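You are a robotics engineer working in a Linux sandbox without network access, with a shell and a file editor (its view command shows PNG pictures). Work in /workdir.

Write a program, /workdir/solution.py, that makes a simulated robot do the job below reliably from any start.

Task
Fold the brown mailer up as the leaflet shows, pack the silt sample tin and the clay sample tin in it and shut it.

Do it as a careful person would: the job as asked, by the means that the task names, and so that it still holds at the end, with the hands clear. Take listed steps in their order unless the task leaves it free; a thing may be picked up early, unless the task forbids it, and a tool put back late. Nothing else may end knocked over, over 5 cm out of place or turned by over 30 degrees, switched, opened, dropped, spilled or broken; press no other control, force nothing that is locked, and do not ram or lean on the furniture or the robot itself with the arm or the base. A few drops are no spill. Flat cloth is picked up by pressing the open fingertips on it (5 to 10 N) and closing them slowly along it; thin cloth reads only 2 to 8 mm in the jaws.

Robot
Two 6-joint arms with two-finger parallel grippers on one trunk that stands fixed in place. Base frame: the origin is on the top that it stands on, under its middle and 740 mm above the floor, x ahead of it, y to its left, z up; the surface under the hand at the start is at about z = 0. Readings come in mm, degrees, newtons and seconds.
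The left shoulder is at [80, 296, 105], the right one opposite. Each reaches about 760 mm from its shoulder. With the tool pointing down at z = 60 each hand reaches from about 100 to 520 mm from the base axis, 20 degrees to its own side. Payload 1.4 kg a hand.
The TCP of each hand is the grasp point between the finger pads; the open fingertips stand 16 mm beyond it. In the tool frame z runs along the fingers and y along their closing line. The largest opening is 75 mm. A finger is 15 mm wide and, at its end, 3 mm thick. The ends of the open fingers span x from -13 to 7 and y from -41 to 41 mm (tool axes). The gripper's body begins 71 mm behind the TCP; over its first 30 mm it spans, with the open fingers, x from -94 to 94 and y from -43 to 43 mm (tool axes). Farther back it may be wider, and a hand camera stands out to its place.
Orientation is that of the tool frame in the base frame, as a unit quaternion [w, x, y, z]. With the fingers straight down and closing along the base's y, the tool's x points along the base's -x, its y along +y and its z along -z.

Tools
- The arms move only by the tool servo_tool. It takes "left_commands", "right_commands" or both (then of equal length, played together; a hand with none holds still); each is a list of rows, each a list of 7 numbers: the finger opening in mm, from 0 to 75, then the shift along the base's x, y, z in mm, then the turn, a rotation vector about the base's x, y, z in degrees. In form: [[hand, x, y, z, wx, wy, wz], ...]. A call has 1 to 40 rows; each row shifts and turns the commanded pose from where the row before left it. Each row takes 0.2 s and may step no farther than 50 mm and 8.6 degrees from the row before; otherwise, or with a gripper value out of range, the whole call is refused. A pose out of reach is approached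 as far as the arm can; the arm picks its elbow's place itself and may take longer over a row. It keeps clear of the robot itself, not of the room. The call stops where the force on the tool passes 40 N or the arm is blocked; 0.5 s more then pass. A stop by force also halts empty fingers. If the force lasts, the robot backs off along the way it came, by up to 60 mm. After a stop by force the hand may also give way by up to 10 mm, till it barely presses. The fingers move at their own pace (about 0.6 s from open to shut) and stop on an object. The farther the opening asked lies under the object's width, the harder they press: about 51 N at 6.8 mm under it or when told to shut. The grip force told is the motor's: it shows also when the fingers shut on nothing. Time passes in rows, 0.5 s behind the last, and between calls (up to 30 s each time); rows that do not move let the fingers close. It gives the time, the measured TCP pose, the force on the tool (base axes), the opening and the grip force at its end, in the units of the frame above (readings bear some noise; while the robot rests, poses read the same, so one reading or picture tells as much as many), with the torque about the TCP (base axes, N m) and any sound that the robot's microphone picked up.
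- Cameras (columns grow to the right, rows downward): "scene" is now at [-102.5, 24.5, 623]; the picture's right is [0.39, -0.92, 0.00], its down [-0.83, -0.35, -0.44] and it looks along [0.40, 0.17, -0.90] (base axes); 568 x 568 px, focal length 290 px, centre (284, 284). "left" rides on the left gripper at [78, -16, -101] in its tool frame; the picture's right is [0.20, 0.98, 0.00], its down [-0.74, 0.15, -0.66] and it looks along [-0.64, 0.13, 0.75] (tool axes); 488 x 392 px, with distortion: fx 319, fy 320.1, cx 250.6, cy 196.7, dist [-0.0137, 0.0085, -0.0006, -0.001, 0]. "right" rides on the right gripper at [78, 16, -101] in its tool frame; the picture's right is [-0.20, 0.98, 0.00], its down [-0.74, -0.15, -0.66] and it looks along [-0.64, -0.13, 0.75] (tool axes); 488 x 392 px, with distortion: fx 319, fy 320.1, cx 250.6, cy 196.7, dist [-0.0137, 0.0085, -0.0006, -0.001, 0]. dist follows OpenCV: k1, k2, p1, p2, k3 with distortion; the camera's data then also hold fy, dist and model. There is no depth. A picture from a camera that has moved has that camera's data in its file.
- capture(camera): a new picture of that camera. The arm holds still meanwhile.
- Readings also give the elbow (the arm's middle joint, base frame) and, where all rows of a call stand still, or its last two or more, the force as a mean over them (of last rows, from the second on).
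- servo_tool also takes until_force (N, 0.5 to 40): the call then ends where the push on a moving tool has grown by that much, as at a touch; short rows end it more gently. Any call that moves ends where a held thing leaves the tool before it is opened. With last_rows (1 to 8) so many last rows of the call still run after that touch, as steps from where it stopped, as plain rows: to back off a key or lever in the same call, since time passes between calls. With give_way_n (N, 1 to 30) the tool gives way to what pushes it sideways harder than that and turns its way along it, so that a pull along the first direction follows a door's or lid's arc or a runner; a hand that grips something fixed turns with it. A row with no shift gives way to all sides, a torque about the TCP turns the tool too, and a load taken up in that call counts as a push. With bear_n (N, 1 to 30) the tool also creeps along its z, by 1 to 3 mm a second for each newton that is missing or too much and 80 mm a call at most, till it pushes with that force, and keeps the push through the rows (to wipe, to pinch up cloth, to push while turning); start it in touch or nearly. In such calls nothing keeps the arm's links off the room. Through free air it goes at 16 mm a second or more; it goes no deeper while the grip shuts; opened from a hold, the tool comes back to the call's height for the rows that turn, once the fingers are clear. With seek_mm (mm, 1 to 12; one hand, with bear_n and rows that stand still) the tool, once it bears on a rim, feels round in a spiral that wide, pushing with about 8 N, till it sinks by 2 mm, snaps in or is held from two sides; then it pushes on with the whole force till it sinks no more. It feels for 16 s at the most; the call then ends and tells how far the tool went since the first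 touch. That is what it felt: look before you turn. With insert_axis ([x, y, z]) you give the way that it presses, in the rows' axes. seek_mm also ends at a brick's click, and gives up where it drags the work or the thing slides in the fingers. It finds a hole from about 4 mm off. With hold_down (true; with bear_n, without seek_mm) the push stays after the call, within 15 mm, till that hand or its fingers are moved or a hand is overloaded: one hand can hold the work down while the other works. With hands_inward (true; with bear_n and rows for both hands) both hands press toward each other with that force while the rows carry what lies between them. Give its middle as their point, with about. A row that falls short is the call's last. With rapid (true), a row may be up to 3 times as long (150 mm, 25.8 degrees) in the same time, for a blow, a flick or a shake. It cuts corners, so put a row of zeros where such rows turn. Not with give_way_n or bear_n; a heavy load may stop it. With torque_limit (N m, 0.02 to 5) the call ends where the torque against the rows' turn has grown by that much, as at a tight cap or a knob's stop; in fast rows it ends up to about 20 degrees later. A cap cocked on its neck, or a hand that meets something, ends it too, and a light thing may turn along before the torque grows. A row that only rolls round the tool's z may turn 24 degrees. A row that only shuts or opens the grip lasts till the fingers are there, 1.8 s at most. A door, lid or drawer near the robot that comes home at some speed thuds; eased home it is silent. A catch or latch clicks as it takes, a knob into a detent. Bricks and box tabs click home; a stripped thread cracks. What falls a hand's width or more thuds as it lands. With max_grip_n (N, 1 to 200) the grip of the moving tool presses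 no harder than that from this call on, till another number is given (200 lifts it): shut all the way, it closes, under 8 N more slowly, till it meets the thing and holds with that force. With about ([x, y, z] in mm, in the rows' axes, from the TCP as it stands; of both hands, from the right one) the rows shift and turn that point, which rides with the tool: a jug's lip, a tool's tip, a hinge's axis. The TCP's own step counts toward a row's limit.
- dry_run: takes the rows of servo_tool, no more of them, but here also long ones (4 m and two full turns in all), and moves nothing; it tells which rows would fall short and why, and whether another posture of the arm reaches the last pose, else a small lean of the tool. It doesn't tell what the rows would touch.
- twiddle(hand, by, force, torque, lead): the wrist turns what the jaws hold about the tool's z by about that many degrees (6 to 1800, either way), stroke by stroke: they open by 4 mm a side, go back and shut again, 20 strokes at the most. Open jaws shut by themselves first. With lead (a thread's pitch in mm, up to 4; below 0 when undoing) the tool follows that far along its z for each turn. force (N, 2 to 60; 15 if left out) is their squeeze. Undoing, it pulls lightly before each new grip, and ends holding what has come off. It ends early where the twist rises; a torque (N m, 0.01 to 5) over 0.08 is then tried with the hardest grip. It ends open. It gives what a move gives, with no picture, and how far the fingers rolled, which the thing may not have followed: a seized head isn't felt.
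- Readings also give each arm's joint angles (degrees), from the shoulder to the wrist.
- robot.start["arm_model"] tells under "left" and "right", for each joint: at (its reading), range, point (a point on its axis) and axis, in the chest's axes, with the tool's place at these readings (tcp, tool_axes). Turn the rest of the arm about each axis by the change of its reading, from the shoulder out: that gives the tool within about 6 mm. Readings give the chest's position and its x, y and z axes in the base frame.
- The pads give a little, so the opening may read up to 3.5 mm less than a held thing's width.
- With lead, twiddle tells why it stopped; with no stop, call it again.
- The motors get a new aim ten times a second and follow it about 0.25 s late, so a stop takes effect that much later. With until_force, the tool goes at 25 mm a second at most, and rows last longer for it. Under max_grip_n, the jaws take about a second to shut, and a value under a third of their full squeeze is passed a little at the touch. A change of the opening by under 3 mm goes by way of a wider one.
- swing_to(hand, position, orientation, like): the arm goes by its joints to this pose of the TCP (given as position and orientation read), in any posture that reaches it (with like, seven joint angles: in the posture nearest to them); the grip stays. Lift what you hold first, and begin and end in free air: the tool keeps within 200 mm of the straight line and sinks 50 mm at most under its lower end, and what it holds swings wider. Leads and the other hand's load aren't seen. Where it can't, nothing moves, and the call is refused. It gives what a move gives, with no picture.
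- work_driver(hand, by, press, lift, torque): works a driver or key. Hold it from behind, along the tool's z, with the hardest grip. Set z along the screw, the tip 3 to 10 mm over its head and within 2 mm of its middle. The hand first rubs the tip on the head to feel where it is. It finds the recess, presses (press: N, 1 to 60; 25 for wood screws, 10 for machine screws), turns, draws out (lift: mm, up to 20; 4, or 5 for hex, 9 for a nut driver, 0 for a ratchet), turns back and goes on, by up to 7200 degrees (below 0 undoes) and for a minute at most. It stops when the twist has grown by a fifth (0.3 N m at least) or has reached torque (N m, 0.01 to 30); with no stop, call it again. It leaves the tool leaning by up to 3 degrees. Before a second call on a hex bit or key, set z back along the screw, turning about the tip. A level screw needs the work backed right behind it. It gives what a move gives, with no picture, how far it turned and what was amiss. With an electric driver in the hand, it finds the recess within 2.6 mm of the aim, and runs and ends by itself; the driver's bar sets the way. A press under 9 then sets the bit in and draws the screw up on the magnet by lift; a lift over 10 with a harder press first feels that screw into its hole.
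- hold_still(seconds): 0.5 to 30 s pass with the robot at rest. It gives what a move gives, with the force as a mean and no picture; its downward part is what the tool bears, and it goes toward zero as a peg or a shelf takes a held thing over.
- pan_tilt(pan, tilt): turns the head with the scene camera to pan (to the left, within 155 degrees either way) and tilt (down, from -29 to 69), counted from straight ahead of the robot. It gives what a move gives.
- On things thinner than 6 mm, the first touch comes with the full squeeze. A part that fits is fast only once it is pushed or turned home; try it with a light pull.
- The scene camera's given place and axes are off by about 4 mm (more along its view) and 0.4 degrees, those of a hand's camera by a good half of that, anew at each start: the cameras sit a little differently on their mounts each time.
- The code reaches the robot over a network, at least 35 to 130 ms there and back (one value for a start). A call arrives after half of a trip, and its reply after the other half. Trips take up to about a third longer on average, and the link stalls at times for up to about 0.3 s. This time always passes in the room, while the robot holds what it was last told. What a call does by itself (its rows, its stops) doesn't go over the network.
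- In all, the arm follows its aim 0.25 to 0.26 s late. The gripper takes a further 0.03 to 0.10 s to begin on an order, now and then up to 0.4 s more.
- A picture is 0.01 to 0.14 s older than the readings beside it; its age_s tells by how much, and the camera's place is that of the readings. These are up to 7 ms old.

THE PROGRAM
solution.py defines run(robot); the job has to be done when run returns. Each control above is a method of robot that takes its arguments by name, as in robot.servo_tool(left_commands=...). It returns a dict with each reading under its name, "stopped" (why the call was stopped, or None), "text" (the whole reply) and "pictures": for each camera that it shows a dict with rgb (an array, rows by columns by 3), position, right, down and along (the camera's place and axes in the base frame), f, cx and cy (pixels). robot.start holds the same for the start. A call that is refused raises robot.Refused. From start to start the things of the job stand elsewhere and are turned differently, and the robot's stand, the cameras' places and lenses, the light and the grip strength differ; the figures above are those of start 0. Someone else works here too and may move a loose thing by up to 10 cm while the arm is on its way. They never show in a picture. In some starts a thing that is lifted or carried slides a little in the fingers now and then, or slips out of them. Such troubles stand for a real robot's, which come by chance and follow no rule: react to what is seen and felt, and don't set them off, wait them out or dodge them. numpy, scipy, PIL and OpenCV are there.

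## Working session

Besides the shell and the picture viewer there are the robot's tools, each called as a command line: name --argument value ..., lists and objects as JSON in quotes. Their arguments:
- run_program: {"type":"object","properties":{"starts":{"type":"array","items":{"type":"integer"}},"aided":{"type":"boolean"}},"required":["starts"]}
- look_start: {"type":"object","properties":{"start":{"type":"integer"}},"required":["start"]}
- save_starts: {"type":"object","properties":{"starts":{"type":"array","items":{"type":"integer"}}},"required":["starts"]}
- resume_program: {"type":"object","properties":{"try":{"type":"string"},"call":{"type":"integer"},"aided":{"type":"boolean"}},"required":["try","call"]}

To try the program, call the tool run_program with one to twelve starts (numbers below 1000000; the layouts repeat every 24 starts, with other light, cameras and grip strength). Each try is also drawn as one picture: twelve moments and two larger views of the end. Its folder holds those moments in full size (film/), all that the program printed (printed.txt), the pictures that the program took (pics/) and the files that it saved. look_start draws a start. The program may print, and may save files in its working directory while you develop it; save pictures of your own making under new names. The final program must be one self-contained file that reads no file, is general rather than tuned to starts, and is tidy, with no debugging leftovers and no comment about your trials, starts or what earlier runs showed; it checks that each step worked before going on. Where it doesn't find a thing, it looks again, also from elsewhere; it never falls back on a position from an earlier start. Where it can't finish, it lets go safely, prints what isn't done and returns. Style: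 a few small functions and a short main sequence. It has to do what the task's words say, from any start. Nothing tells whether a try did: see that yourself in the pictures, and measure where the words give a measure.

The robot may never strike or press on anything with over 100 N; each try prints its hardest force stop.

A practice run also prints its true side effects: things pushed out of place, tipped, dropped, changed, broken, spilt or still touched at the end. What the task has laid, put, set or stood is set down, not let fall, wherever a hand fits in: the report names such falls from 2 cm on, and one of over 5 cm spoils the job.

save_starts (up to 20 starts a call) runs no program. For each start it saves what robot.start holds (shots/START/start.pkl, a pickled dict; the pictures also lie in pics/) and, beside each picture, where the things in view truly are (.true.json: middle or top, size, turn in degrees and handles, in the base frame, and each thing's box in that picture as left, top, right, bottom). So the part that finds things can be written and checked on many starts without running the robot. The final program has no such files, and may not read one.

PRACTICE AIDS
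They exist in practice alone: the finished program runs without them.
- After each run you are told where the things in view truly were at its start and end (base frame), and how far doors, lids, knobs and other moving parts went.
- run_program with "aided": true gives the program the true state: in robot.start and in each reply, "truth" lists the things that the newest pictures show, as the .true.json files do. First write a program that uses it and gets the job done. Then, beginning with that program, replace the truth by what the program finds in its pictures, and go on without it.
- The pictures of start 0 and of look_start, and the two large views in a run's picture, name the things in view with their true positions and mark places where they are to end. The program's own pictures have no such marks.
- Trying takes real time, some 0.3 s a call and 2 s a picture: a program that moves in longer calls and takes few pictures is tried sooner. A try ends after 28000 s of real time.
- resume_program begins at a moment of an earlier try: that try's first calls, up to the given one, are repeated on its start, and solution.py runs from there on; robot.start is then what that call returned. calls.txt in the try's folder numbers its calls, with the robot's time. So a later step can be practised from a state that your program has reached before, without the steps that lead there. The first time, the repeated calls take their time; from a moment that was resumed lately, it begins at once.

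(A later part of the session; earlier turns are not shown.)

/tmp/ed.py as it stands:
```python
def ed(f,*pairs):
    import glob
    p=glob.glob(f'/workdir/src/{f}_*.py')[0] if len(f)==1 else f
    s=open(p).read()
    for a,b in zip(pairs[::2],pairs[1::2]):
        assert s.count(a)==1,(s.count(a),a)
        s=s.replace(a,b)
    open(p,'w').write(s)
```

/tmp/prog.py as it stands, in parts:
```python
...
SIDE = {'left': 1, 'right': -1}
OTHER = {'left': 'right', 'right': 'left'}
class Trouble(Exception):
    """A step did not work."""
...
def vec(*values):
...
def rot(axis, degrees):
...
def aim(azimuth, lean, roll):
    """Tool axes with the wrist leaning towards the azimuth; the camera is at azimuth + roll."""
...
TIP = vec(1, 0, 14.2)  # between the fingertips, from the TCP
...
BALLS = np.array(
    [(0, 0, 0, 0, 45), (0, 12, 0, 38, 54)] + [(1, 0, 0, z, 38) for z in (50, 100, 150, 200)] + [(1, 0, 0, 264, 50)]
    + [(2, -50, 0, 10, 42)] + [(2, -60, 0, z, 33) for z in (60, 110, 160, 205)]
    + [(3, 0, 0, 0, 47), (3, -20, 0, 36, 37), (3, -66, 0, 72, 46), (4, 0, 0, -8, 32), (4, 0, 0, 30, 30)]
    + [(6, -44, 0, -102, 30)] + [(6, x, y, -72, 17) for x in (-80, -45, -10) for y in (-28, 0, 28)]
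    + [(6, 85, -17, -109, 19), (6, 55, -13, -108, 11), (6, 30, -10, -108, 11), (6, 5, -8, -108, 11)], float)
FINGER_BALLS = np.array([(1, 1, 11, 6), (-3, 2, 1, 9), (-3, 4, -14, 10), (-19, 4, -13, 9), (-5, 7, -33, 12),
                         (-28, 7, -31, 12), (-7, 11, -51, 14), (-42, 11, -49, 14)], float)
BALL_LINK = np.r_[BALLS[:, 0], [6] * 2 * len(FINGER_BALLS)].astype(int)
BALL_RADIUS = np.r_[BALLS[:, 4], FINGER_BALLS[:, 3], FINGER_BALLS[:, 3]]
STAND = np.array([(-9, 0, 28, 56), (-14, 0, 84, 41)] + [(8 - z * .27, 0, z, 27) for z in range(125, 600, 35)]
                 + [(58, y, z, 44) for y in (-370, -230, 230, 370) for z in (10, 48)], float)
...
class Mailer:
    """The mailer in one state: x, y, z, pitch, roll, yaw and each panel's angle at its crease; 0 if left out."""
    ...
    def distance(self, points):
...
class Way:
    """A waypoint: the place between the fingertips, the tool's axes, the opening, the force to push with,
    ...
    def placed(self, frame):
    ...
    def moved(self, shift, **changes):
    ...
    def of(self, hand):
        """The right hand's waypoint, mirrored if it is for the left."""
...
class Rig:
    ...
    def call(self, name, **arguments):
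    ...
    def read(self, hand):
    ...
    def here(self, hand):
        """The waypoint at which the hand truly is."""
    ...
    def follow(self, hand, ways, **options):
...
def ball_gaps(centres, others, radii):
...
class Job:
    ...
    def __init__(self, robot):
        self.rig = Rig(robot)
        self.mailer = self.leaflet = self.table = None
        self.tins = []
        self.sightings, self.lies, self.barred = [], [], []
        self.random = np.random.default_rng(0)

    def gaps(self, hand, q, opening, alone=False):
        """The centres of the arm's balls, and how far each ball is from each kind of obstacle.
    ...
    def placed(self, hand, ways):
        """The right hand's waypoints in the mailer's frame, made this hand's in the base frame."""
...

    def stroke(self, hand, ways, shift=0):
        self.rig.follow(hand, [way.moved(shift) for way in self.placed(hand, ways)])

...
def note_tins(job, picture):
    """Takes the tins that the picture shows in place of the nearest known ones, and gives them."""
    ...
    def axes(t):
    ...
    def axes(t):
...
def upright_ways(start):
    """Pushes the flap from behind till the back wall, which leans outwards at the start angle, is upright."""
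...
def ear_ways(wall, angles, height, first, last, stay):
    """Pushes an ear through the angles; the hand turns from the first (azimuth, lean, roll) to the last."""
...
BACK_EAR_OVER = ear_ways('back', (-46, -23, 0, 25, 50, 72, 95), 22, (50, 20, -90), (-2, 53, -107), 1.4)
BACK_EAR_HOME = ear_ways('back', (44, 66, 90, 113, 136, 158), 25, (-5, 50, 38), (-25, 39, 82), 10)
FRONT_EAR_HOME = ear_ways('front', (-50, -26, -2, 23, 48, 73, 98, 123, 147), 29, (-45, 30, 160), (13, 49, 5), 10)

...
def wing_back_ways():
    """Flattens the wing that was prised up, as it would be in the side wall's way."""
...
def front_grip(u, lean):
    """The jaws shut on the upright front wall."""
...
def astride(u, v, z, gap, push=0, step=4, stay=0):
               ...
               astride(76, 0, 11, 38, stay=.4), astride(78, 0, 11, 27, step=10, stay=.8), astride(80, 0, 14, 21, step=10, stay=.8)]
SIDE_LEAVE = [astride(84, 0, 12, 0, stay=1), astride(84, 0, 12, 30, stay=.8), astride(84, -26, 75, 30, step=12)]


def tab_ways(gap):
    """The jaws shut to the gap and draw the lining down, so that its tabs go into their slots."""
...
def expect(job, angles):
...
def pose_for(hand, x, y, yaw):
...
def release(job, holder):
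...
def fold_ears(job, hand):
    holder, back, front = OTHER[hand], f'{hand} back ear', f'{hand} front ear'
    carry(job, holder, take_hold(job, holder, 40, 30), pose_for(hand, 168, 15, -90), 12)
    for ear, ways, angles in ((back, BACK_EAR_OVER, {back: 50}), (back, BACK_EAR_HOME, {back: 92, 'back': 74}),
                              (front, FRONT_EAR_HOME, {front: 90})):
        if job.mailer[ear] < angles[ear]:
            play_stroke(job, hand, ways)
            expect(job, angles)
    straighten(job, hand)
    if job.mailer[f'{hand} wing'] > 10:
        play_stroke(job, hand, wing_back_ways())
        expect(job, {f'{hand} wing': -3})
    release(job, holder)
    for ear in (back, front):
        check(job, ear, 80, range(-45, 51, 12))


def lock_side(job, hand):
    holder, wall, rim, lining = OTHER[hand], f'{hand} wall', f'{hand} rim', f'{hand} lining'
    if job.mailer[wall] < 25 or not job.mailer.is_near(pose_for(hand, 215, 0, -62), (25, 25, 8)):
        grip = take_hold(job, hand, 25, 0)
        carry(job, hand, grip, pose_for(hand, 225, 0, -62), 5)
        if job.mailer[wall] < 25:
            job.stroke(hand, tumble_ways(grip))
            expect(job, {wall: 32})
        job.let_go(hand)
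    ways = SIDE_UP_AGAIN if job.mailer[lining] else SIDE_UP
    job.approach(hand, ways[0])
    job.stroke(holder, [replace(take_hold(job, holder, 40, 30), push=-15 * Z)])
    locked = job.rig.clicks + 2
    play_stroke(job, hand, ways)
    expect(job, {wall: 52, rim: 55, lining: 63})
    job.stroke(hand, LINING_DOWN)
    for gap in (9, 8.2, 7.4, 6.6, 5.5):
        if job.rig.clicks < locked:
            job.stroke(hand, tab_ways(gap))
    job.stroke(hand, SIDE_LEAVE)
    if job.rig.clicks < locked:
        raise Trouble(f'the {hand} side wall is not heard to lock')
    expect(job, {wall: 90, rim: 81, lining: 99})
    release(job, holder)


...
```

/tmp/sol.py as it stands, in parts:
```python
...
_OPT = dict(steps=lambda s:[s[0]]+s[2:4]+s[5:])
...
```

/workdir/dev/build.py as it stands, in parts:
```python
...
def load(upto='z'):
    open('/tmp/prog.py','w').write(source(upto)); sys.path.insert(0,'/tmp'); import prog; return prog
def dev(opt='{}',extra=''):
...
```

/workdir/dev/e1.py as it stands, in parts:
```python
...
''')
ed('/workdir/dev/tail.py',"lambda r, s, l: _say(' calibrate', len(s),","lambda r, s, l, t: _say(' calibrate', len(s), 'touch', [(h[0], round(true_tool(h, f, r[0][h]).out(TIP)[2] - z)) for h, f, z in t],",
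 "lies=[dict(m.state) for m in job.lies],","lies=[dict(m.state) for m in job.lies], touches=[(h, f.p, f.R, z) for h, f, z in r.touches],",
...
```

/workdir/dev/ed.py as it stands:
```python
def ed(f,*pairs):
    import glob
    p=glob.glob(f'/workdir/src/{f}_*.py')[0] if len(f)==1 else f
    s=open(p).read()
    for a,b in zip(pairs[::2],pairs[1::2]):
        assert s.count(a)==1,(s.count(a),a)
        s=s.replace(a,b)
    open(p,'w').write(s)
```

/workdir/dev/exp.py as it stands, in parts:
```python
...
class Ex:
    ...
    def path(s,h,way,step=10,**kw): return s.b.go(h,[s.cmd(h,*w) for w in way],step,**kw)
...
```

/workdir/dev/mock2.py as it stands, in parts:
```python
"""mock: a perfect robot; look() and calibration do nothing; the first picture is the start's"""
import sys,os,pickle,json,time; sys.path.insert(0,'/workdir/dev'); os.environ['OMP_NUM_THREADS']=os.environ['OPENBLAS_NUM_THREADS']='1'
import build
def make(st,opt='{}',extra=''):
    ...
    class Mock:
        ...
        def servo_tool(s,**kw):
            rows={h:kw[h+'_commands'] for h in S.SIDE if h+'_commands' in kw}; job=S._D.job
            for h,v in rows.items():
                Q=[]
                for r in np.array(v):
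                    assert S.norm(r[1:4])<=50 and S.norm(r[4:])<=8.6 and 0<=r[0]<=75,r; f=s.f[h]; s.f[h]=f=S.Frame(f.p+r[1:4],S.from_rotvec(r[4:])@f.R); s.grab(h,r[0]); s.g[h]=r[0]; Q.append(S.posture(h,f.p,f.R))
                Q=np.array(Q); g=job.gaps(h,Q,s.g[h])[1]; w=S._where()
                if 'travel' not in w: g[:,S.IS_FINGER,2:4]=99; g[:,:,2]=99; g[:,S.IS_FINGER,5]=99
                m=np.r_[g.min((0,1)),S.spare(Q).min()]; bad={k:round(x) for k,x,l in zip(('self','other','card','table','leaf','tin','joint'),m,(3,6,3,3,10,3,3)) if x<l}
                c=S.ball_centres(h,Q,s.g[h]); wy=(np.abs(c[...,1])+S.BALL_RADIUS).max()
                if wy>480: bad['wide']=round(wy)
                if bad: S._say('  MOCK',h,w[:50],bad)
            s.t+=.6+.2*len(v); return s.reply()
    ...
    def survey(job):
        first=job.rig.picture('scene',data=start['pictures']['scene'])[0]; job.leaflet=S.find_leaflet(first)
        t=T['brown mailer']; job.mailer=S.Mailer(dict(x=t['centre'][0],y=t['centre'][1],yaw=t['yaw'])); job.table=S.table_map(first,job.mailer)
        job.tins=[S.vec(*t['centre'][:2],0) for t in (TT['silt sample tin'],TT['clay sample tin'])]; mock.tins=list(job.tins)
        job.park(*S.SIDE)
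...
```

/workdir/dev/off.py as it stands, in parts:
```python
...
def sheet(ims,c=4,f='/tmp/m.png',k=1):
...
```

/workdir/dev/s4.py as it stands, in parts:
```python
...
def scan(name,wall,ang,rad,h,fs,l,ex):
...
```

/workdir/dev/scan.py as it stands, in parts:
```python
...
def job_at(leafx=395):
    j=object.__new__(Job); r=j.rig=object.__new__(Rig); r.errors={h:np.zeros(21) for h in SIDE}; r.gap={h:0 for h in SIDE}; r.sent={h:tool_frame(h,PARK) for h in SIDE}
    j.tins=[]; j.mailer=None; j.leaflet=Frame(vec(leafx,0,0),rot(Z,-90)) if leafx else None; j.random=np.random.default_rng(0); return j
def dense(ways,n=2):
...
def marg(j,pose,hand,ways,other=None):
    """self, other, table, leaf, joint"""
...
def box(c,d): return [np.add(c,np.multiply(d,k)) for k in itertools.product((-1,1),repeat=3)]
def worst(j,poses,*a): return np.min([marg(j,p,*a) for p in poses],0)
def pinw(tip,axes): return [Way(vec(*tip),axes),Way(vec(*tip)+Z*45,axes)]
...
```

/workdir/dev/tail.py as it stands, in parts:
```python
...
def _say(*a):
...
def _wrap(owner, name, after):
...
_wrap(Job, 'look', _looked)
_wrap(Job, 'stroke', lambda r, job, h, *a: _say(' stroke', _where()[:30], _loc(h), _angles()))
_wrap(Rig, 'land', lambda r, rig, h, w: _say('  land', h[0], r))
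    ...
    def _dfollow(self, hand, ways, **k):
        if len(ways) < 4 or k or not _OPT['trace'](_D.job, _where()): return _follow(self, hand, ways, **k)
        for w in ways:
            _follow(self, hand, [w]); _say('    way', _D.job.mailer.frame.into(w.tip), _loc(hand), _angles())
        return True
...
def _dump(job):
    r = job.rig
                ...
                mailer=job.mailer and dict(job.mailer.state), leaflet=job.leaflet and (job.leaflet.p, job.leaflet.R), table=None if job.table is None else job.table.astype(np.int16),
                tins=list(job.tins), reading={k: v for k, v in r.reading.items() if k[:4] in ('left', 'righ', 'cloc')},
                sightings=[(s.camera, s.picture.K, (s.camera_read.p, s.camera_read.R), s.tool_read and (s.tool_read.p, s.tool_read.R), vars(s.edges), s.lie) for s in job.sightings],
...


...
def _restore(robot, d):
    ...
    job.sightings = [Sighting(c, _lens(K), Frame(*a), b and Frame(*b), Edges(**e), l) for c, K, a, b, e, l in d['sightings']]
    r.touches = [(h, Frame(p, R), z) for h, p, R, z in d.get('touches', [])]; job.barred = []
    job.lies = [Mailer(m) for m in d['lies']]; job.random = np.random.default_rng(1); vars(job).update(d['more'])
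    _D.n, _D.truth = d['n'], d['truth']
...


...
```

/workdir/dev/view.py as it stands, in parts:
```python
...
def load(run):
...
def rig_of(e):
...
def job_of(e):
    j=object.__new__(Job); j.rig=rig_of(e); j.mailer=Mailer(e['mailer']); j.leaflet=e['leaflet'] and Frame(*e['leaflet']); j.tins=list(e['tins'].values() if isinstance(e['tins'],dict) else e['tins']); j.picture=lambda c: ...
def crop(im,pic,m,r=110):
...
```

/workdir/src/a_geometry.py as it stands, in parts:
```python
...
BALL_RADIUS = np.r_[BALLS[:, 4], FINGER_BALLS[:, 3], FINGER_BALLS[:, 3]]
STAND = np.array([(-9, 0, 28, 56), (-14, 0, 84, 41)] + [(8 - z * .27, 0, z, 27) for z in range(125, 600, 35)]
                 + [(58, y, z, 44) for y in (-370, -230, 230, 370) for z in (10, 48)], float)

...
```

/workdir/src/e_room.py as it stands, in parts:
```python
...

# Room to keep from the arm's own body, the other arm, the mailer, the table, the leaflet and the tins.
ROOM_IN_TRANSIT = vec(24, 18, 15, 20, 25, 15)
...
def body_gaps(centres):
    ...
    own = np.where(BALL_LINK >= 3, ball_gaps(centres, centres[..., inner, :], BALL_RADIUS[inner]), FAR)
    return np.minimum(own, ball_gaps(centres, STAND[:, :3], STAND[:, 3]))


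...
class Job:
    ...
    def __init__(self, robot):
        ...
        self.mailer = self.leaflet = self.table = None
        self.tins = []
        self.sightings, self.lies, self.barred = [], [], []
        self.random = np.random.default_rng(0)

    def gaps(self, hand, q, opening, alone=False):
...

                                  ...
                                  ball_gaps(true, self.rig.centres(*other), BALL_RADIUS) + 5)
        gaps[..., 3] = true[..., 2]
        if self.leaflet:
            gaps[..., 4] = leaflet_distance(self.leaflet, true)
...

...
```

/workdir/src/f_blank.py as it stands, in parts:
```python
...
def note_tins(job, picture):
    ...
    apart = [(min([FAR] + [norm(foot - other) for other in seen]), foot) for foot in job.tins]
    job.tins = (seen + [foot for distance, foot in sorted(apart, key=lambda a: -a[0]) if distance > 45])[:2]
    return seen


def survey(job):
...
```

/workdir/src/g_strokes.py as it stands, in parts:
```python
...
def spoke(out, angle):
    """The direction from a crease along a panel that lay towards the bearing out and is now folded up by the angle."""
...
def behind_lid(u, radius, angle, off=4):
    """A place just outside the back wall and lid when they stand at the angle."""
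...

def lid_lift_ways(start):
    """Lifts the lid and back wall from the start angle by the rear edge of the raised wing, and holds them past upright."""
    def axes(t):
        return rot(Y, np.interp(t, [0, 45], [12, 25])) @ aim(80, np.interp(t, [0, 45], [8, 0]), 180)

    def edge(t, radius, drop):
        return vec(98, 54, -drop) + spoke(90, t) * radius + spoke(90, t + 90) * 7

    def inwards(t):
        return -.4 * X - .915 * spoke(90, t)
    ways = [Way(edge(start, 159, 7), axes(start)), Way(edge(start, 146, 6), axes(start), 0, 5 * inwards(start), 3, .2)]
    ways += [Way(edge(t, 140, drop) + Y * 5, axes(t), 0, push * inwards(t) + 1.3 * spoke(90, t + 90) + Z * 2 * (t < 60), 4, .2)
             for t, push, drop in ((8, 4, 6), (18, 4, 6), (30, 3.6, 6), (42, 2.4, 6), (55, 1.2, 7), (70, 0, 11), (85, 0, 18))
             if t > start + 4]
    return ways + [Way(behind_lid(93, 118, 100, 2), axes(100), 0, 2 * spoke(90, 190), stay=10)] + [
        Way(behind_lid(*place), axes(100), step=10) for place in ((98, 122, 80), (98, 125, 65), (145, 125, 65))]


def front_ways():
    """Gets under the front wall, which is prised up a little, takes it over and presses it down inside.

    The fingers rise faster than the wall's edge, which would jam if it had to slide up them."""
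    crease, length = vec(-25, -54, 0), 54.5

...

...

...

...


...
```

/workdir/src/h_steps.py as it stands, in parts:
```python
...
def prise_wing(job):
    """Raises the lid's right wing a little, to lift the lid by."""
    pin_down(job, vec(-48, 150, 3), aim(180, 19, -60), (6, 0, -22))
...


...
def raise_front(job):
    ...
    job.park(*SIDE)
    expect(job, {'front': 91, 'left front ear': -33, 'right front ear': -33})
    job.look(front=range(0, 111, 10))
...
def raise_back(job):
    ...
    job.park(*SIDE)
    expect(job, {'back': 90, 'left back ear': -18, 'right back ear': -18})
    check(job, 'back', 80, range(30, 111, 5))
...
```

```bash
cd /workdir/dev; cat > /tmp/e.py <<'E'
import sys; sys.path.insert(0,'/workdir/dev')
from ed import ed
ed('e',"""        gaps[..., 3] = true[..., 2]
""","""        gaps[..., 3] = np.minimum(true[..., 2], self.span[hand] - SIDE[hand] * true[..., 1])
""","""        self.tins = []
""","""        self.tins = []
        self.span = dict.fromkeys(SIDE, 505)  # how far out to each side there is surely no wall
""","the mailer, the table, the leaflet","the mailer, the table and walls, the leaflet")
ed('f',"""if distance > 45])[:2]
""","""if distance > 45])[:2]
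    for hand, side in SIDE.items():
        job.span[hand] = max([job.span[hand]] + [2 * side * foot[1] - 300 for foot in seen])
""")
ed('a',"""for z in range(125, 600, 35)]
                 + [(58, y, z, 44) for y in (-370, -230, 230, 370) for z in (10, 48)], float)""","""for z in range(125, 600, 35)], float)
KEPT_CLEAR = np.r_[STAND, [(58, y, z, 44) for y in (-370, -230, 230, 370) for z in (10, 48)]]""")
ed('e',"ball_gaps(centres, STAND[:, :3], STAND[:, 3])","ball_gaps(centres, KEPT_CLEAR[:, :3], KEPT_CLEAR[:, 3])")
ed('/workdir/dev/scan.py',"j.tins=[];","j.tins=[]; j.span=dict.fromkeys(SIDE,505);")
ed('/workdir/dev/view.py',"j.rig=rig_of(e);","j.rig=rig_of(e); j.span=dict.fromkeys(SIDE,505);")
ed('/workdir/dev/tail.py',"job.barred = []","job.barred = []; job.span = d.get('span', dict.fromkeys(SIDE, 505))","tins=list(job.tins), reading","tins=list(job.tins), span=dict(job.span), reading")
ed('/workdir/dev/mock2.py',"if wy>480","if wy>495","mock.tins=list(job.tins)","mock.tins=list(job.tins); S.note_tins(job,None)")
E
python3 /tmp/e.py; cat > s10.py <<'E'
from scan import *
j=job_at()
hold=front_grip(40,30)
def hm(pose):
    return marg(j,pose,'left',[hold.of('left'),hold.moved((12,-6,55),gap=56).of('left')])
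for pose in [(x,y,yaw) for x in (168,185,200) for y in (15,40,65) for yaw in (-98,-90,-82)]:
    B=[np.add(pose,d) for d in ((0,0,0),)]
    print(pose,'hold',hm(pose),*[worst(j,B,'right',dense(w),hold.of('left')) for w in (BACK_EAR_OVER,BACK_EAR_HOME,FRONT_EAR_HOME,upright_ways(74),wing_back_ways())])
E
python3 s10.py | sed 's/\. / /g; s/\.\]/]/g; s/  */ /g'
```

```text
(168, 15, -98) hold [ 22 255 61 227 32] [ 20 132 20 61 6] [ 17 30 -26 184 9] [ 15 45 -38 224 14] [ 38 51 76 153 22] [ 26 73 19 152 19]
(168, 15, -90) hold [ 9 251 59 233 32] [ 36 132 20 46 15] [ 23 30 15 149 12] [ 9 45 -43 196 11] [ 42 52 92 145 19] [ 31 75 53 124 13]
(168, 15, -82) hold [ 7 245 62 238 32] [ 34 132 20 28 12] [ 32 30 29 115 13] [-12 45 -49 169 9] [ 41 55 99 140 15] [ 36 79 81 101 5]
(168, 40, -98) hold [ 15 277 42 227 29] [ 24 132 20 64 7] [ 19 30 -10 179 10] [-10 45 -12 224 17] [ 38 52 89 153 27] [ 29 73 23 157 24]
(168, 40, -90) hold [ -2 275 37 233 28] [ 34 132 20 49 16] [ 28 30 19 145 14] [ 6 45 -23 196 14] [ 41 51 99 145 25] [ 33 74 50 128 17]
(168, 40, -82) hold [ -8 269 38 238 29] [ 31 132 20 31 11] [ 34 30 29 112 17] [ 9 45 -18 169 11] [ 40 55 99 140 21] [ 38 78 78 102 8]
(168, 65, -98) hold [ -2 300 27 227 24] [ 33 132 20 66 9] [ 23 30 7 178 13] [-31 45 16 224 20] [ 39 53 88 153 32] [ 33 74 33 157 29]
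(168, 65, -90) hold [-13 300 17 233 24] [ 32 132 20 51 16] [ 32 30 29 144 16] [-20 45 3 196 17] [ 40 51 99 145 29] [ 36 74 55 128 21]
(168, 65, -82) hold [-16 294 16 238 25] [ 29 132 20 34 10] [ 38 30 29 112 20] [ 7 45 15 169 9] [ 39 54 99 140 25] [ 38 77 81 102 11]
(185, 15, -98) hold [ 35 248 71 212 33] [ 34 132 20 44 10] [ 20 30 -5 169 10] [ 5 45 -38 209 14] [ 40 52 88 138 22] [ 29 74 37 134 19]
(185, 15, -90) hold [ 19 248 67 218 33] [ 36 132 20 30 15] [ 28 30 29 135 13] [ 6 45 -28 181 11] [ 42 51 99 130 19] [ 34 74 69 107 11]
(185, 15, -82) hold [ 13 242 68 223 33] [ 33 132 20 12 10] [ 35 30 29 100 11] [-20 45 -46 154 8] [ 41 53 99 124 15] [39 77 94 84 3]
(185, 40, -98) hold [ 26 271 55 212 30] [ 36 132 20 47 10] [ 24 30 6 164 12] [-20 45 -13 209 17] [ 40 53 99 138 27] [ 32 74 37 140 24]
(185, 40, -90) hold [ 10 270 47 218 29] [ 34 132 20 32 14] [ 31 30 29 130 16] [ 5 45 -11 181 14] [ 41 51 99 130 25] [ 36 73 65 112 15]
(185, 40, -82) hold [ -1 267 45 223 29] [ 31 132 20 15 9] [37 30 29 97 20] [ 4 45 -15 154 5] [ 40 53 99 124 20] [39 76 92 87 6]
(185, 65, -98) hold [ 12 295 43 212 26] [ 34 132 20 50 12] [ 27 30 26 163 14] [-43 45 16 209 20] [ 41 55 99 138 32] [ 35 75 45 142 28]
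(185, 65, -90) hold [ -3 293 30 218 25] [ 32 132 20 35 14] [ 35 30 29 129 18] [-19 45 11 181 17] [ 40 51 99 130 29] [ 38 73 68 113 18]
(185, 65, -82) hold [ -8 291 25 223 26] [ 28 132 20 18 7] [39 30 29 97 22] [ 16 45 19 154 3] [ 38 52 99 124 25] [37 75 94 87 9]
(200, 15, -98) hold [ 42 243 74 199 35] [ 38 132 20 30 13] [ 24 30 15 155 12] [ -0 45 -32 196 13] [ 41 53 98 124 23] [ 31 74 52 119 17]
(200, 15, -90) hold [ 30 242 74 204 34] [ 35 132 20 15 13] [ 31 30 29 122 15] [ 4 45 -28 168 11] [ 42 51 99 116 19] [36 73 82 92 9]
(200, 15, -82) hold [ 21 240 74 209 34] [ 33 132 20 -2 8] [38 30 29 87 9] [-22 45 -43 140 0] [ 41 52 99 111 15] [40 76 99 69 1]
(200, 40, -98) hold [ 37 267 67 199 32] [ 36 132 20 32 13] [ 28 30 22 151 14] [-25 45 -8 196 16] [ 41 55 99 124 28] [ 33 75 50 124 22]
(200, 40, -90) hold [ 22 265 57 204 31] [ 33 132 20 18 13] [ 34 30 29 117 17] [ 8 45 2 168 13] [ 41 51 99 116 24] [38 73 78 96 13]
(200, 40, -82) hold [ 8 262 54 209 30] [ 30 132 20 1 6] [40 30 29 83 19] [ 3 45 -12 140 -1] [ 39 52 99 111 20] [38 75 99 73 4]
(200, 65, -98) hold [ 24 292 57 199 28] [ 34 132 20 35 15] [ 30 30 29 149 16] [-47 45 19 196 20] [ 41 57 99 124 32] [ 36 77 56 129 26]
(200, 65, -90) hold [ 8 289 43 204 27] [ 31 132 20 20 12] [ 38 30 29 116 20] [-13 45 22 168 13] [ 39 52 99 116 29] [ 39 73 80 100 16]
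(200, 65, -82) hold [ 1 285 36 209 27] [ 28 132 20 3 5] [39 30 29 83 24] [ 27 45 22 140 -3] [ 38 51 99 111 24] [37 74 99 73 6]
```

```bash
cd /workdir/dev; cat > s11.py <<'E'
from scan import *
from scipy.optimize import differential_evolution
j=job_at(); hold=front_grip(40,30)
ANG=(-50, -26, -2, 23, 48, 73, 98, 123, 147)
base={'front':90,'back':76,'right back ear':92,'left back ear':-14,'left front ear':-39,'right wing':26}
MS=[Mailer({**base,'right front ear':t}) for t in (-39,-39,*ANG,115,84,84,84)]
def card(ways):
    o=[]
    for w,m in zip(ways,MS):
        f=FINGER_BALLS[:,:3]; loc=np.r_[BALLS[BALLS[:,0]==6,1:4],f,f*[1,-1,1]]*[1,-1,1]; r=BALL_RADIUS[BALL_LINK==6]; c=w.tip+(loc-TIP)@w.axes.T
        d=m.distance(c)-r; n=len(d)-16; o.append([d[:n].min(),min(d[n+2:n+8].min(),d[n+10:].min()),min(d[n+1],d[n+9])])
    return np.array(o)
def rep(x,pose=(168,15,-90),v=False):
    w=ear_ways('front',ANG,29,x[:3],x[3:],10); c=card(w)
    m=np.min([marg(j,np.add(pose,d),'right',w,hold.of('left')) for d in ((0,0,0),(-5,-6,3),(5,-6,-3),(0,6,-3))],0)
    if v: print(np.round(x),m,c.min(0),c[:,1],c[:,2])
    return -min(m[0]-14,m[1]-20,m[2]-12,2*(m[4]-9),(c[:,0].min()-15),3*(c[:,1].min()-B[1]),3*(c[:,2].min()-B[2]))
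x0=vec(-45,30,160,13,49,5); B=card(FRONT_EAR_HOME).min(0); rep(x0,v=True)
import sys
for pose in eval(sys.argv[1]):
    r=differential_evolution(rep,[(-70,10),(5,45),(90,230),(-10,50),(20,55),(-60,90)],args=(pose,),popsize=7,maxiter=28,seed=1,polish=False); print(pose,r.fun); rep(r.x,pose,True)
E
(timeout 550 python3 s11.py "[(168,15,-90)]" > /tmp/a.txt &); timeout 550 python3 s11.py "[(180,30,-92)]"; sleep 5; cat /tmp/a.txt
```

```text
Traceback (most recent call last):
  File "/workdir/dev/s11.py", line 1, in <module>
    from scan import *
  File "/workdir/dev/scan.py", line 2, in <module>
    np.set_printoptions(precision=0,suppress=True,linewidth=200)
    ^^
NameError: name 'np' is not defined
```

```bash
cd /workdir/dev; sed -i "s#open('/tmp/prog.py','w').write(source(upto));#import os; open(f'/tmp/prog{os.getpid()}.tmp','w').write(source(upto)); os.replace(f'/tmp/prog{os.getpid()}.tmp','/tmp/prog.py');#" build.py; export OMP_NUM_THREADS=1 OPENBLAS_NUM_THREADS=1; timeout 550 python3 s11.py "[(180,30,-92)]"; cat /tmp/a.txt
```

```text
[-45.  30. 160.  13.  49.   5.] [ -3.  45. -49. 191.  10.] [26. -5. -6.] [41. 11. -5. -0.  6.  8.  9.  7.  3.  1.  2.  1. 11. 48.] [30. 12. -6. -2.  3.  4.  2.  1. -0. -2. -4. -1.  8. 38.]
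(180, 30, -92) 1.3584699384223313
[-45.  38. 164.  -3.  30. -40.] [ 13.  19.  15. 198.  16.] [26. -2. -7.] [42. 11. -2.  2.  7.  7.  6.  2.  2. -1. -2.  0.  5. 44.] [31. 12. -7. -1.  3.  2.  0. -2. -3. -5. -5. -5.  6. 36.]
[-45.  30. 160.  13.  49.   5.] [ -3.  45. -49. 191.  10.] [26. -5. -6.] [41. 11. -5. -0.  6.  8.  9.  7.  3.  1.  2.  1. 11. 48.] [30. 12. -6. -2.  3.  4.  2.  1. -0. -2. -4. -1.  8. 38.]
(168, 15, -90) 5.968552854871518
[-28.  26. 124.   2.  29. -43.] [  8.  17.   6. 203.  20.] [23. -6. -7.] [38.  8. -6. -2.  1.  2.  2.  2.  2. -0. -2.  0.  4. 43.] [26. 12. -7. -2.  0. -1. -2. -3. -4. -5. -5. -5.  5. 35.]
```

```bash
cd /workdir/dev; grep -h "click" ../runs/08[03]*/trace.txt | sed -E 's/^[0-9]+ +! ([^ ]+) .*(heard: [a-z, ]+).*/\1 \2/' | sort | uniq -c; cat > /tmp/e.py <<'E'
import sys; sys.path.insert(0,'/workdir/dev')
from ed import ed
ed('g',"29, (-45, 30, 160), (13, 49, 5), 10)","29, (-45, 36, 162), (-2, 31, -36), 10)",
"""SIDE_LEAVE = [astride(84, 0, 12, 0, stay=1), astride(84, 0, 12, 30, stay=.8), astride(84, -26, 75, 30, step=12)]
""","""SIDE_LEAVE = [astride(84, 0, 14, 30, stay=.8), astride(84, -26, 75, 30, step=12)]
""")
ed('e',"""    def stroke(self, hand, ways, shift=0):
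        self.rig.follow(hand, [way.moved(shift) for way in self.placed(hand, ways)])""","""    def stroke(self, hand, ways, shift=0, **options):
        self.rig.follow(hand, [way.moved(shift) for way in self.placed(hand, ways)], **options)""",
"""        self.sightings, self.lies, self.barred = [], [], []
""","""        self.sightings, self.lies, self.barred = [], [], []
        self.clicks_before = {}
""")
ed('h',"pose_for(hand, 168, 15, -90), 12)","pose_for(hand, 182, 28, -92), 12)",
"""def lock_side(job, hand):
    holder, wall, rim, lining = OTHER[hand], f'{hand} wall', f'{hand} rim', f'{hand} lining'
""","""def is_locked(job, hand):
    \"\"\"Whether both tabs of this side have been heard to click home.\"\"\"
    return job.rig.clicks >= job.clicks_before.setdefault(hand, job.rig.clicks) + 2


def roll_side_in(job, hand):
    holder, wall, rim, lining = OTHER[hand], f'{hand} wall', f'{hand} rim', f'{hand} lining'
""","""    locked = job.rig.clicks + 2
""","","""        if job.rig.clicks < locked:
            job.stroke(hand, tab_ways(gap))
    job.stroke(hand, SIDE_LEAVE)
    if job.rig.clicks < locked:
        raise Trouble(f'the {hand} side wall is not heard to lock')
    expect(job, {wall: 90, rim: 81, lining: 99})
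    release(job, holder)
""","""        if not is_locked(job, hand):
            *ready, draw = tab_ways(gap)
            job.stroke(hand, ready)
            job.stroke(hand, [draw], until_force=28)
    job.rig.follow(hand, [job.rig.here(hand).moved(Z * 3, gap=0, stay=1)])
    job.stroke(hand, SIDE_LEAVE)
    if not is_locked(job, hand):
        raise Trouble(f'the {hand} side wall is not heard to lock')
    release(job, holder)


def lock_side(job, hand):
    try:
        if not is_locked(job, hand):
            roll_side_in(job, hand)
    finally:
        if is_locked(job, hand):
            expect(job, {f'{hand} wall': 90, f'{hand} rim': 81, f'{hand} lining': 99})
""")
ed('/workdir/dev/tail.py',"job.barred = [];","job.barred = []; job.clicks_before = {};","_wrap(Job, 'stroke', lambda r, job, h, *a:","_wrap(Job, 'stroke', lambda r, job, h, *a, **k:",
"_follow(self, hand, [w]); _say('    way'","_follow(self, hand, [w]); _OPT.get('snap') and self.call('capture', camera=_OPT['snap']); _say('    way'")
E
python3 /tmp/e.py; grep -h -E "stroke lock_side|stroke roll_side" ../runs/083*/trace.txt | grep -E "g(9|8|7|6|5)\.[0-9] " | cut -c1-75; python3 build.py "dict(tries=1,stop=6,resume='083_start48',snap='right',trace=lambda job,where:where.startswith('stroke<lift_lid'))"
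```

```text
     13 stroke<lock_side<persist heard: click, click
516  stroke lock_side<persist r [85.9  4.6 11.2] F[-1.3  3.9 -7.8] g9.4 fro
548  stroke lock_side<persist l [-85.3   3.1  10.2] F[-0.7  3.7 -5.3] g9.4 
500  stroke lock_side<persist r [87.1  2.9  8.7] F[ 0.2 -1.3 -1.1] g9.4 fro
488  stroke lock_side<persist r [85.1  2.3 11.4] F[-0.5  3.6 -6.5] g9.4 fro
522  stroke lock_side<persist l [-87.5   0.8   8.5] F[-1.1  1.2 -2.8] g9.4 
523  stroke lock_side<persist l [-87.4   1.2  15. ] F[  2.9  14.6 -26.7] g8
524  stroke lock_side<persist l [-87.6  -1.1  13.6] F[  3.6  15.1 -26.6] g8
498  stroke lock_side<persist r [86.3  3.1 10.5] F[-0.   2.3 -7.3] g9.3 fro
535  stroke lock_side<persist l [-87.5   1.   10.1] F[ 1.5  4.1 -4.7] g9.3 
470  stroke lock_side<persist r [87.   1.7  9.8] F[-1.2  1.2 -4.2] g9.4 fro
504  stroke lock_side<persist l [-86.1   2.1  10.9] F[ 1.9  4.5 -9.7] g9.4 
```

resume_program --try "083_start48" --call 207 --aided true

```text
start 48: the program ran to its end; ended at 366 s after 71 calls; force stops 0; side effects: none; picture: runs/084_start48/film.png
truly, at the start (base frame, mm): brown mailer middle [136.0, 154.0, 2.0], turned -89.0 degrees; silt sample tin middle [117.0, 486.0, 12.0], turned 150.0 degrees; brown mailer inside top [140.0, 154.0, 3.0], turned -89.0 degrees; clay sample tin middle [338.0, -176.0, 12.0], turned 123.0 degrees; brown mailer tuck flap middle [374.0, 158.0, 2.0], turned to -0.0 degrees (shut 90.0, open 0.0); brown mailer left lid wing middle [297.0, 253.0, 2.0], turned to 0.0 degrees (shut 90.0, open 0.0); brown mailer lid middle [298.0, 156.0, 2.0], turned to -0.0 degrees (shut 90.0, open 0.0); mailer leaflet middle [517.0, 105.0, 133.0], turned -81.0 degrees; brown mailer left back ear middle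 [215.0, 263.0, 2.0], turned to 0.0 degrees (shut 90.0, open 0.0); brown mailer back wall middle [218.0, 155.0, 2.0], turned to -0.0 degrees (shut 90.0, open 0.0); brown mailer right lid wing middle [300.0, 59.0, 2.0], turned to 0.0 degrees (shut 90.0, open 0.0); brown mailer right back ear middle [218.0, 46.0, 2.0], turned to 0.0 degrees (shut 90.0, open 0.0); brown mailer left outer wall middle [134.0, 270.0, 2.0], turned to -0.0 degrees (shut 90.0, open 0.0); brown mailer right outer wall middle [138.0, 38.0, 2.0], turned to -0.0 degrees (shut 90.0, open 0.0); brown mailer right wall top middle [139.0, 7.0, 2.0], turned to 0.0 degrees (shut 90.0, open 0.0); brown mailer left front ear middle [54.0, 261.0, 2.0], turned to -0.0 degrees (shut 90.0, open 0.0)
truly, at the end (base frame, mm): brown mailer middle [104.0, 3.0, 2.0], turned -98.0 degrees; brown mailer inside top [108.0, 3.0, 3.0], turned -98.0 degrees; clay sample tin middle [218.0, -399.0, 12.0], turned 123.0 degrees; brown mailer right lid wing middle [241.0, -111.0, 51.0], turned to 26.0 degrees (shut 90.0, open 0.0); brown mailer left lid wing middle [269.0, 79.0, 43.0], turned to 0.3 degrees (shut 90.0, open 0.0); brown mailer tuck flap middle [325.0, -26.0, 72.0], turned to 0.1 degrees (shut 90.0, open 0.0); mailer leaflet middle [517.0, 105.0, 133.0], turned -81.0 degrees; brown mailer left back ear middle [195.0, 101.0, 12.0], turned to 0.1 degrees (shut 90.0, open 0.0); brown mailer right back ear middle [167.0, -114.0, 12.0], turned to 0.1 degrees (shut 90.0, open 0.0); brown mailer left inner wall middle [127.0, 179.0, 2.0], turned to -0.0 degrees (shut 90.0, open 0.0); brown mailer lid middle [256.0, -17.0, 43.0], turned to -0.4 degrees (shut 90.0, open 0.0); brown mailer left wall top middle [123.0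, 149.0, 2.0], turned to -0.0 degrees (shut 90.0, open 0.0); brown mailer left outer wall middle [119.0, 118.0, 2.0], turned to 0.0 degrees (shut 90.0, open 0.0); brown mailer right inner wall middle [81.0, -172.0, 2.0], turned to 0.0 degrees (shut 90.0, open 0.0); brown mailer right wall top middle [85.0, -142.0, 2.0], turned to -0.0 degrees (shut 90.0, open 0.0); brown mailer right outer wall middle [89.0, -112.0, 2.0], turned to 0.0 degrees (shut 90.0, open 0.0)
truly, parts that move: brown mailer tuck flap turns from 90 (shut) to 0 (open) degrees: -0 at the start, -0.1 to 0.1 on the way, 0.1 at the end; brown mailer left lid wing turns from 90 (shut) to 0 (open) degrees: 0 at the start, -0.1 to 0.3 on the way, 0.3 at the end; brown mailer lid turns from 90 (shut) to 0 (open) degrees: -0 at the start, -0.4 to 13.4 on the way, -0.4 at the end; brown mailer left back ear turns from 90 (shut) to 0 (open) degrees: 0 at the start, 0 to 0.2 on the way, 0.1 at the end; brown mailer back wall turns from 90 (shut) to 0 (open) degrees: -0 at the start, -0 to 65.5 on the way, 22.8 at the end; brown mailer right lid wing turns from 90 (shut) to 0 (open) degrees: 0 at the start, 0 to 52.8 on the way, 26 at the end; brown mailer right back ear turns from 90 (shut) to 0 (open) degrees: 0 at the start, 0 to 0.1 on the way, 0.1 at the end; brown mailer left outer wall turns from 90 (shut) to 0 (open) degrees: -0 at the start, -0 to 0.1 on the way, 0 at the end
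resumed 083_start48 5 0.91
trouble 5 273 Trouble('the back panel does not stay folded') ['lift_lid:1654', 'check:1605'] back=23 rwi=26 @104,3,-98
FAILED 5 Trouble(Trouble('the back panel does not stay folded')) ['persist:1901'] back=23 rwi=26 @104,3,-98
```

```bash
cd /workdir/dev; grep " way " ../runs/084_start48/trace.txt | cut -c1-150; python3 - <<'E'
from view import *
L=load('084'); N=[n for n,e in L.items() if e['name']=='capture' and 'right' in e['cams']]
sheet([np.array(Image.open(L[n]['file']).convert('RGB'))[:330,60:440] for n in N[3:11]],4,k=.8)
E
```

```text
242     way [ 98.  213.    9.9] r [ 98.9 213.2  10.7] F[ 0.7  0.2 -1.2] g0.0 rwi=17 @104,3,-97
244     way [ 98.  213.   -0.1] r [ 98.1 213.8   1.5] F[-0.9 -2.6 -6.3] g0.0 rwi=17 @104,3,-97
246     way [ 98.  200.    0.9] r [ 96.7 200.1   2.1] F[-1.5 -6.9 -4.7] g0.0 rwi=17 @103,3,-97
248     way [ 98.  196.7  20.3] r [ 96.6 198.4  21.1] F[ 0.1 -5.5 -0.3] g0.0 back=4 lid=4 rwi=19 @103,3,-97
250     way [ 98.  190.   43.8] r [ 96.3 192.3  43.3] F[-0.2 -4.6  0. ] g0.0 back=10 lid=8 rwi=24 @103,3,-97
252     way [ 98.  176.7  70. ] r [ 97.6 178.9  68.6] F[-1.8 -4.1 -0.5] g0.0 back=17 lid=12 rwi=32 @103,3,-97
254     way [ 98.  158.4  92.8] r [ 97.5 161.7  92.1] F[ 0.2 -3.6 -1.6] g0.0 back=28 lid=13 rwi=35 @103,3,-97
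256     way [ 98.  133.6 111.6] r [ 96.9 139.4 111.6] F[-0.9 -3.6 -1.2] g0.0 back=40 lid=13 rwi=38 @103,3,-97
258     way [ 98.  100.3 122.9] r [ 98.3 105.3 122.8] F[-1.1 -4.  -2. ] g0.0 back=52 lid=13 rwi=44 @103,3,-97
260     way [ 98.   64.2 122. ] r [100.3  67.  120.5] F[-1.4 -2.9 -0.7] g0.0 back=66 lid=10 rwi=53 @103,3,-97
263     way [ 93.   35.5 118. ] r [ 96.5  30.1 117.6] F[-0.5 -1.  -0.2] g0.0 back=23 rwi=26 @104,3,-97
265     way [ 98.   79.1 120.9] r [ 99.9  78.8 119. ] F[-0.5  2.   0.8] g0.0 back=23 rwi=26 @104,3,-97
267     way [ 98.  110.5 113. ] r [100.3 111.3 111.1] F[0.  1.4 0.8] g0.0 back=23 rwi=26 @104,3,-97
269     way [145.  110.5 113. ] r [145.  112.7 111.4] F[ 0.7  0.3 -1.4] g0.0 back=23 rwi=26 @104,3,-97
```

View /tmp/m.png

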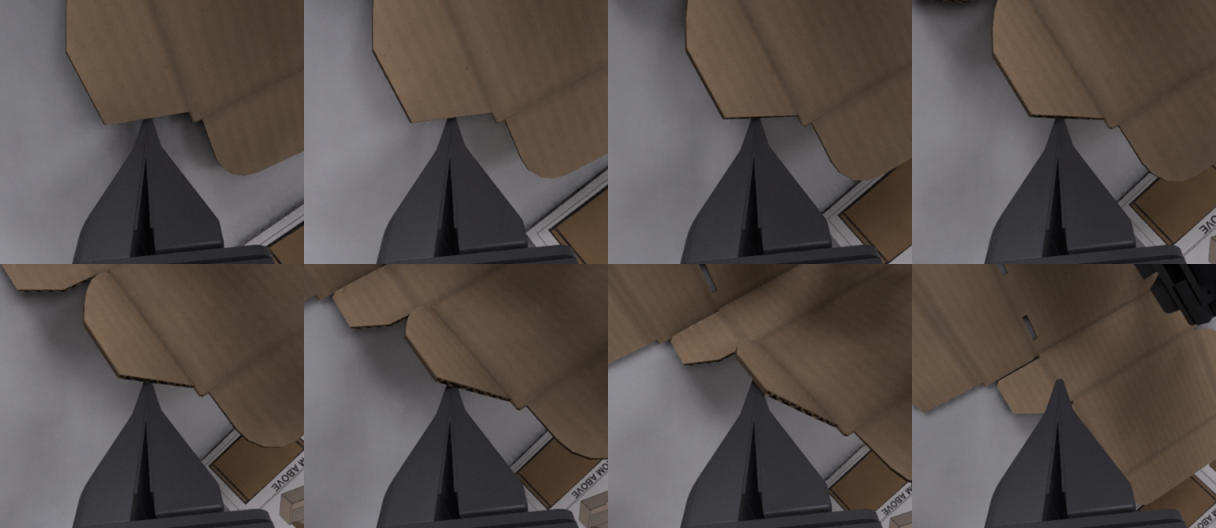

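```bash
cd /workdir/dev; cat > s12.py <<'E'
from scan import *
j=job_at(); p2=pinw((-48,12,3),aim(230,23,-35)); ll=lid_lift_ways(0)
B=box((95,5,-94),(10,16,6))
for w in ll: print(w.tip,worst(j,B,'right',[w],p2[0]))
E
python3 s12.py > /tmp/a.txt; cat > /tmp/e.py <<'E'
import sys; sys.path.insert(0,'/workdir/dev')
from ed import ed
s=open('/workdir/src/g_strokes.py').read(); a=s.index('def lid_lift_ways'); b=s.index('def front_ways')
s=s[:a]+'''def lid_lift_ways(start):
    """Lifts the lid and back wall from the start angle by the rear edge of the raised wing, and holds them past upright.

    The fingers move in towards the wing's crease, as the wing would fold away under them."""
    def axes(t):
        return rot(Y, np.interp(t, [0, 45], [12, 25])) @ aim(80, np.interp(t, [0, 45], [8, 0]), 180)

    def edge(t, beyond, drop):
        out = np.interp(t, [0, 18, 70], [20, 17, -3])
        return vec(77 + out, 54, -drop) + spoke(90, t) * (149 - .42 * out + beyond) + spoke(90, t + 90) * out / 3

    def inwards(t):
        return -.4 * X - .915 * spoke(90, t)
    ways = [Way(edge(start, 19, 7), axes(start)), Way(edge(start, 6, 6), axes(start), 0, 5 * inwards(start), 3, .2)]
    ways += [Way(edge(t, 0, drop) + Y * 5, axes(t), 0, push * inwards(t) + 1.3 * spoke(90, t + 90) + Z * 2 * (t < 60), 4, .2)
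             for t, push, drop in ((8, 4, 6), (18, 4, 6), (30, 3.6, 6), (42, 2.6, 7), (55, 1.4, 9), (70, .5, 13), (85, 0, 16))
             if t > start + 4]
    return ways + [Way(behind_lid(73, 132, 98, 2), axes(100), 0, 2 * spoke(90, 190), stay=10)] + [
        Way(behind_lid(*place), axes(100), step=10) for place in ((76, 134, 80), (80, 130, 65), (145, 125, 65))]


'''+s[b:]
open('/workdir/src/g_strokes.py','w').write(s)
E
python3 /tmp/e.py; python3 s12.py | paste /tmp/a.txt -; python3 build.py "dict(tries=1,stop=6,resume='083_start48',trace=lambda job,where:where.startswith('stroke<lift_lid'))"
```

```text
[ 98. 213.   0.] [ 37. 124.  46. -22.  33.]	[ 97. 214.  -0.] [ 37. 124.  46. -23.  33.]
[ 98. 200.   1.] [ 37. 114.  47. -10.  34.]	[ 97. 201.   1.] [ 37. 114.  47. -10.  34.]
[ 98. 197.  20.] [ 38. 117.  67.   6.  33.]	[ 96. 198.  20.] [ 38. 116.  66.   5.  34.]
[ 98. 190.  44.] [ 40. 107.  90.  28.  32.]	[ 94. 192.  43.] [ 39. 107.  89.  27.  32.]
[ 98. 177.  70.] [41. 95. 99. 59. 31.]	[ 89. 181.  69.] [40. 93. 99. 55. 32.]
[ 98. 158.  93.] [42. 83. 99. 92. 31.]	[ 85. 166.  92.] [41. 78. 99. 87. 32.]
[ 98. 134. 112.] [ 42.  72.  99. 127.  28.]	[ 80. 143. 113.] [ 41.  63.  99. 121.  29.]
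[ 98. 100. 123.] [ 39.  61.  91. 163.  24.]	[ 74. 111. 128.] [ 41.  46.  99. 156.  27.]
[ 98.  64. 122.] [ 34.  55.  61. 195.  23.]	[ 74.  73. 134.] [ 38.  39.  73. 193.  26.]
[ 93.  35. 118.] [ 30.  48.  31. 219.  20.]	[ 73.  38. 132.] [ 34.  37.  43. 224.  25.]
[ 98.  79. 121.] [ 36.  56.  74. 181.  24.]	[ 76.  81. 133.] [ 38.  41.  79. 185.  25.]
[ 98. 110. 113.] [ 40.  62.  99. 149.  27.]	[ 80. 113. 118.] [ 41.  48.  99. 150.  29.]
[145. 110. 113.] [ 38. 105.  99. 141.  19.]	[145. 110. 113.] [ 38. 105.  99. 141.  19.]
```

resume_program --try "083_start48" --call 207 --aided true

```text
start 48: the program ran to its end; ended at 365 s after 57 calls; force stops 0; side effects: none; picture: runs/085_start48/film.png
truly, at the start (base frame, mm): brown mailer middle [136.0, 154.0, 2.0], turned -89.0 degrees; silt sample tin middle [117.0, 486.0, 12.0], turned 150.0 degrees; brown mailer inside top [140.0, 154.0, 3.0], turned -89.0 degrees; clay sample tin middle [338.0, -176.0, 12.0], turned 123.0 degrees; brown mailer tuck flap middle [374.0, 158.0, 2.0], turned to -0.0 degrees (shut 90.0, open 0.0); brown mailer left lid wing middle [297.0, 253.0, 2.0], turned to 0.0 degrees (shut 90.0, open 0.0); brown mailer lid middle [298.0, 156.0, 2.0], turned to -0.0 degrees (shut 90.0, open 0.0); mailer leaflet middle [517.0, 105.0, 133.0], turned -81.0 degrees; brown mailer left back ear middle [215.0, 263.0, 2.0], turned to 0.0 degrees (shut 90.0, open 0.0); brown mailer back wall middle [218.0, 155.0, 2.0], turned to -0.0 degrees (shut 90.0, open 0.0); brown mailer right lid wing middle [300.0, 59.0, 2.0], turned to 0.0 degrees (shut 90.0, open 0.0); brown mailer right back ear middle [218.0, 46.0, 2.0], turned to 0.0 degrees (shut 90.0, open 0.0); brown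 mailer left outer wall middle [134.0, 270.0, 2.0], turned to -0.0 degrees (shut 90.0, open 0.0); brown mailer right outer wall middle [138.0, 38.0, 2.0], turned to -0.0 degrees (shut 90.0, open 0.0); brown mailer right wall top middle [139.0, 7.0, 2.0], turned to 0.0 degrees (shut 90.0, open 0.0); brown mailer left front ear middle [54.0, 261.0, 2.0], turned to -0.0 degrees (shut 90.0, open 0.0)
truly, at the end (base frame, mm): brown mailer middle [104.0, 3.0, 2.0], turned -97.0 degrees; brown mailer inside top [108.0, 3.0, 3.0], turned -97.0 degrees; clay sample tin middle [218.0, -399.0, 12.0], turned 123.0 degrees; brown mailer right lid wing middle [249.0, -108.0, 35.0], turned to 39.9 degrees (shut 90.0, open 0.0); brown mailer left lid wing middle [275.0, 79.0, 23.0], turned to 0.3 degrees (shut 90.0, open 0.0); mailer leaflet middle [517.0, 105.0, 133.0], turned -81.0 degrees; brown mailer left back ear middle [197.0, 101.0, 7.0], turned to 0.1 degrees (shut 90.0, open 0.0); brown mailer tuck flap middle [336.0, -27.0, 37.0], turned to 0.1 degrees (shut 90.0, open 0.0); brown mailer right back ear middle [169.0, -114.0, 7.0], turned to 0.1 degrees (shut 90.0, open 0.0); brown mailer left inner wall middle [127.0, 179.0, 2.0], turned to -0.0 degrees (shut 90.0, open 0.0); brown mailer left wall top middle [123.0, 149.0, 2.0], turned to -0.0 degrees (shut 90.0, open 0.0); brown mailer lid middle [262.0, -17.0, 23.0], turned to -0.9 degrees (shut 90.0, open 0.0); brown mailer left outer wall middle [119.0, 118.0, 2.0], turned to 0.0 degrees (shut 90.0, open 0.0); brown mailer right inner wall middle [81.0, -172.0, 2.0], turned to 0.0 degrees (shut 90.0, open 0.0); brown mailer right wall top middle [85.0, -142.0, 2.0], turned to -0.0 degrees (shut 90.0, open 0.0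); brown mailer right outer wall middle [89.0, -112.0, 2.0], turned to 0.0 degrees (shut 90.0, open 0.0)
truly, parts that move: brown mailer tuck flap turns from 90 (shut) to 0 (open) degrees: -0 at the start, -0.1 to 0.1 on the way, 0.1 at the end; brown mailer left lid wing turns from 90 (shut) to 0 (open) degrees: 0 at the start, 0 to 0.3 on the way, 0.3 at the end; brown mailer lid turns from 90 (shut) to 0 (open) degrees: -0 at the start, -0.9 to 14.3 on the way, -0.9 at the end; brown mailer left back ear turns from 90 (shut) to 0 (open) degrees: 0 at the start, 0 to 0.2 on the way, 0.1 at the end; brown mailer back wall turns from 90 (shut) to 0 (open) degrees: -0 at the start, -0 to 36.2 on the way, 11.8 at the end; brown mailer right lid wing turns from 90 (shut) to 0 (open) degrees: 0 at the start, 0 to 65.4 on the way, 39.9 at the end; brown mailer right back ear turns from 90 (shut) to 0 (open) degrees: 0 at the start, 0 to 0.1 on the way, 0.1 at the end; brown mailer left outer wall turns from 90 (shut) to 0 (open) degrees: -0 at the start, -0 to -0 on the way, 0 at the end
resumed 083_start48 5 0.91
trouble 5 259 Trouble('the back panel does not stay folded') ['lift_lid:1657', 'check:1608'] back=12 rwi=40 @104,3,-97
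FAILED 5 Trouble(Trouble('the back panel does not stay folded')) ['persist:1904'] back=12 rwi=40 @104,3,-97
```

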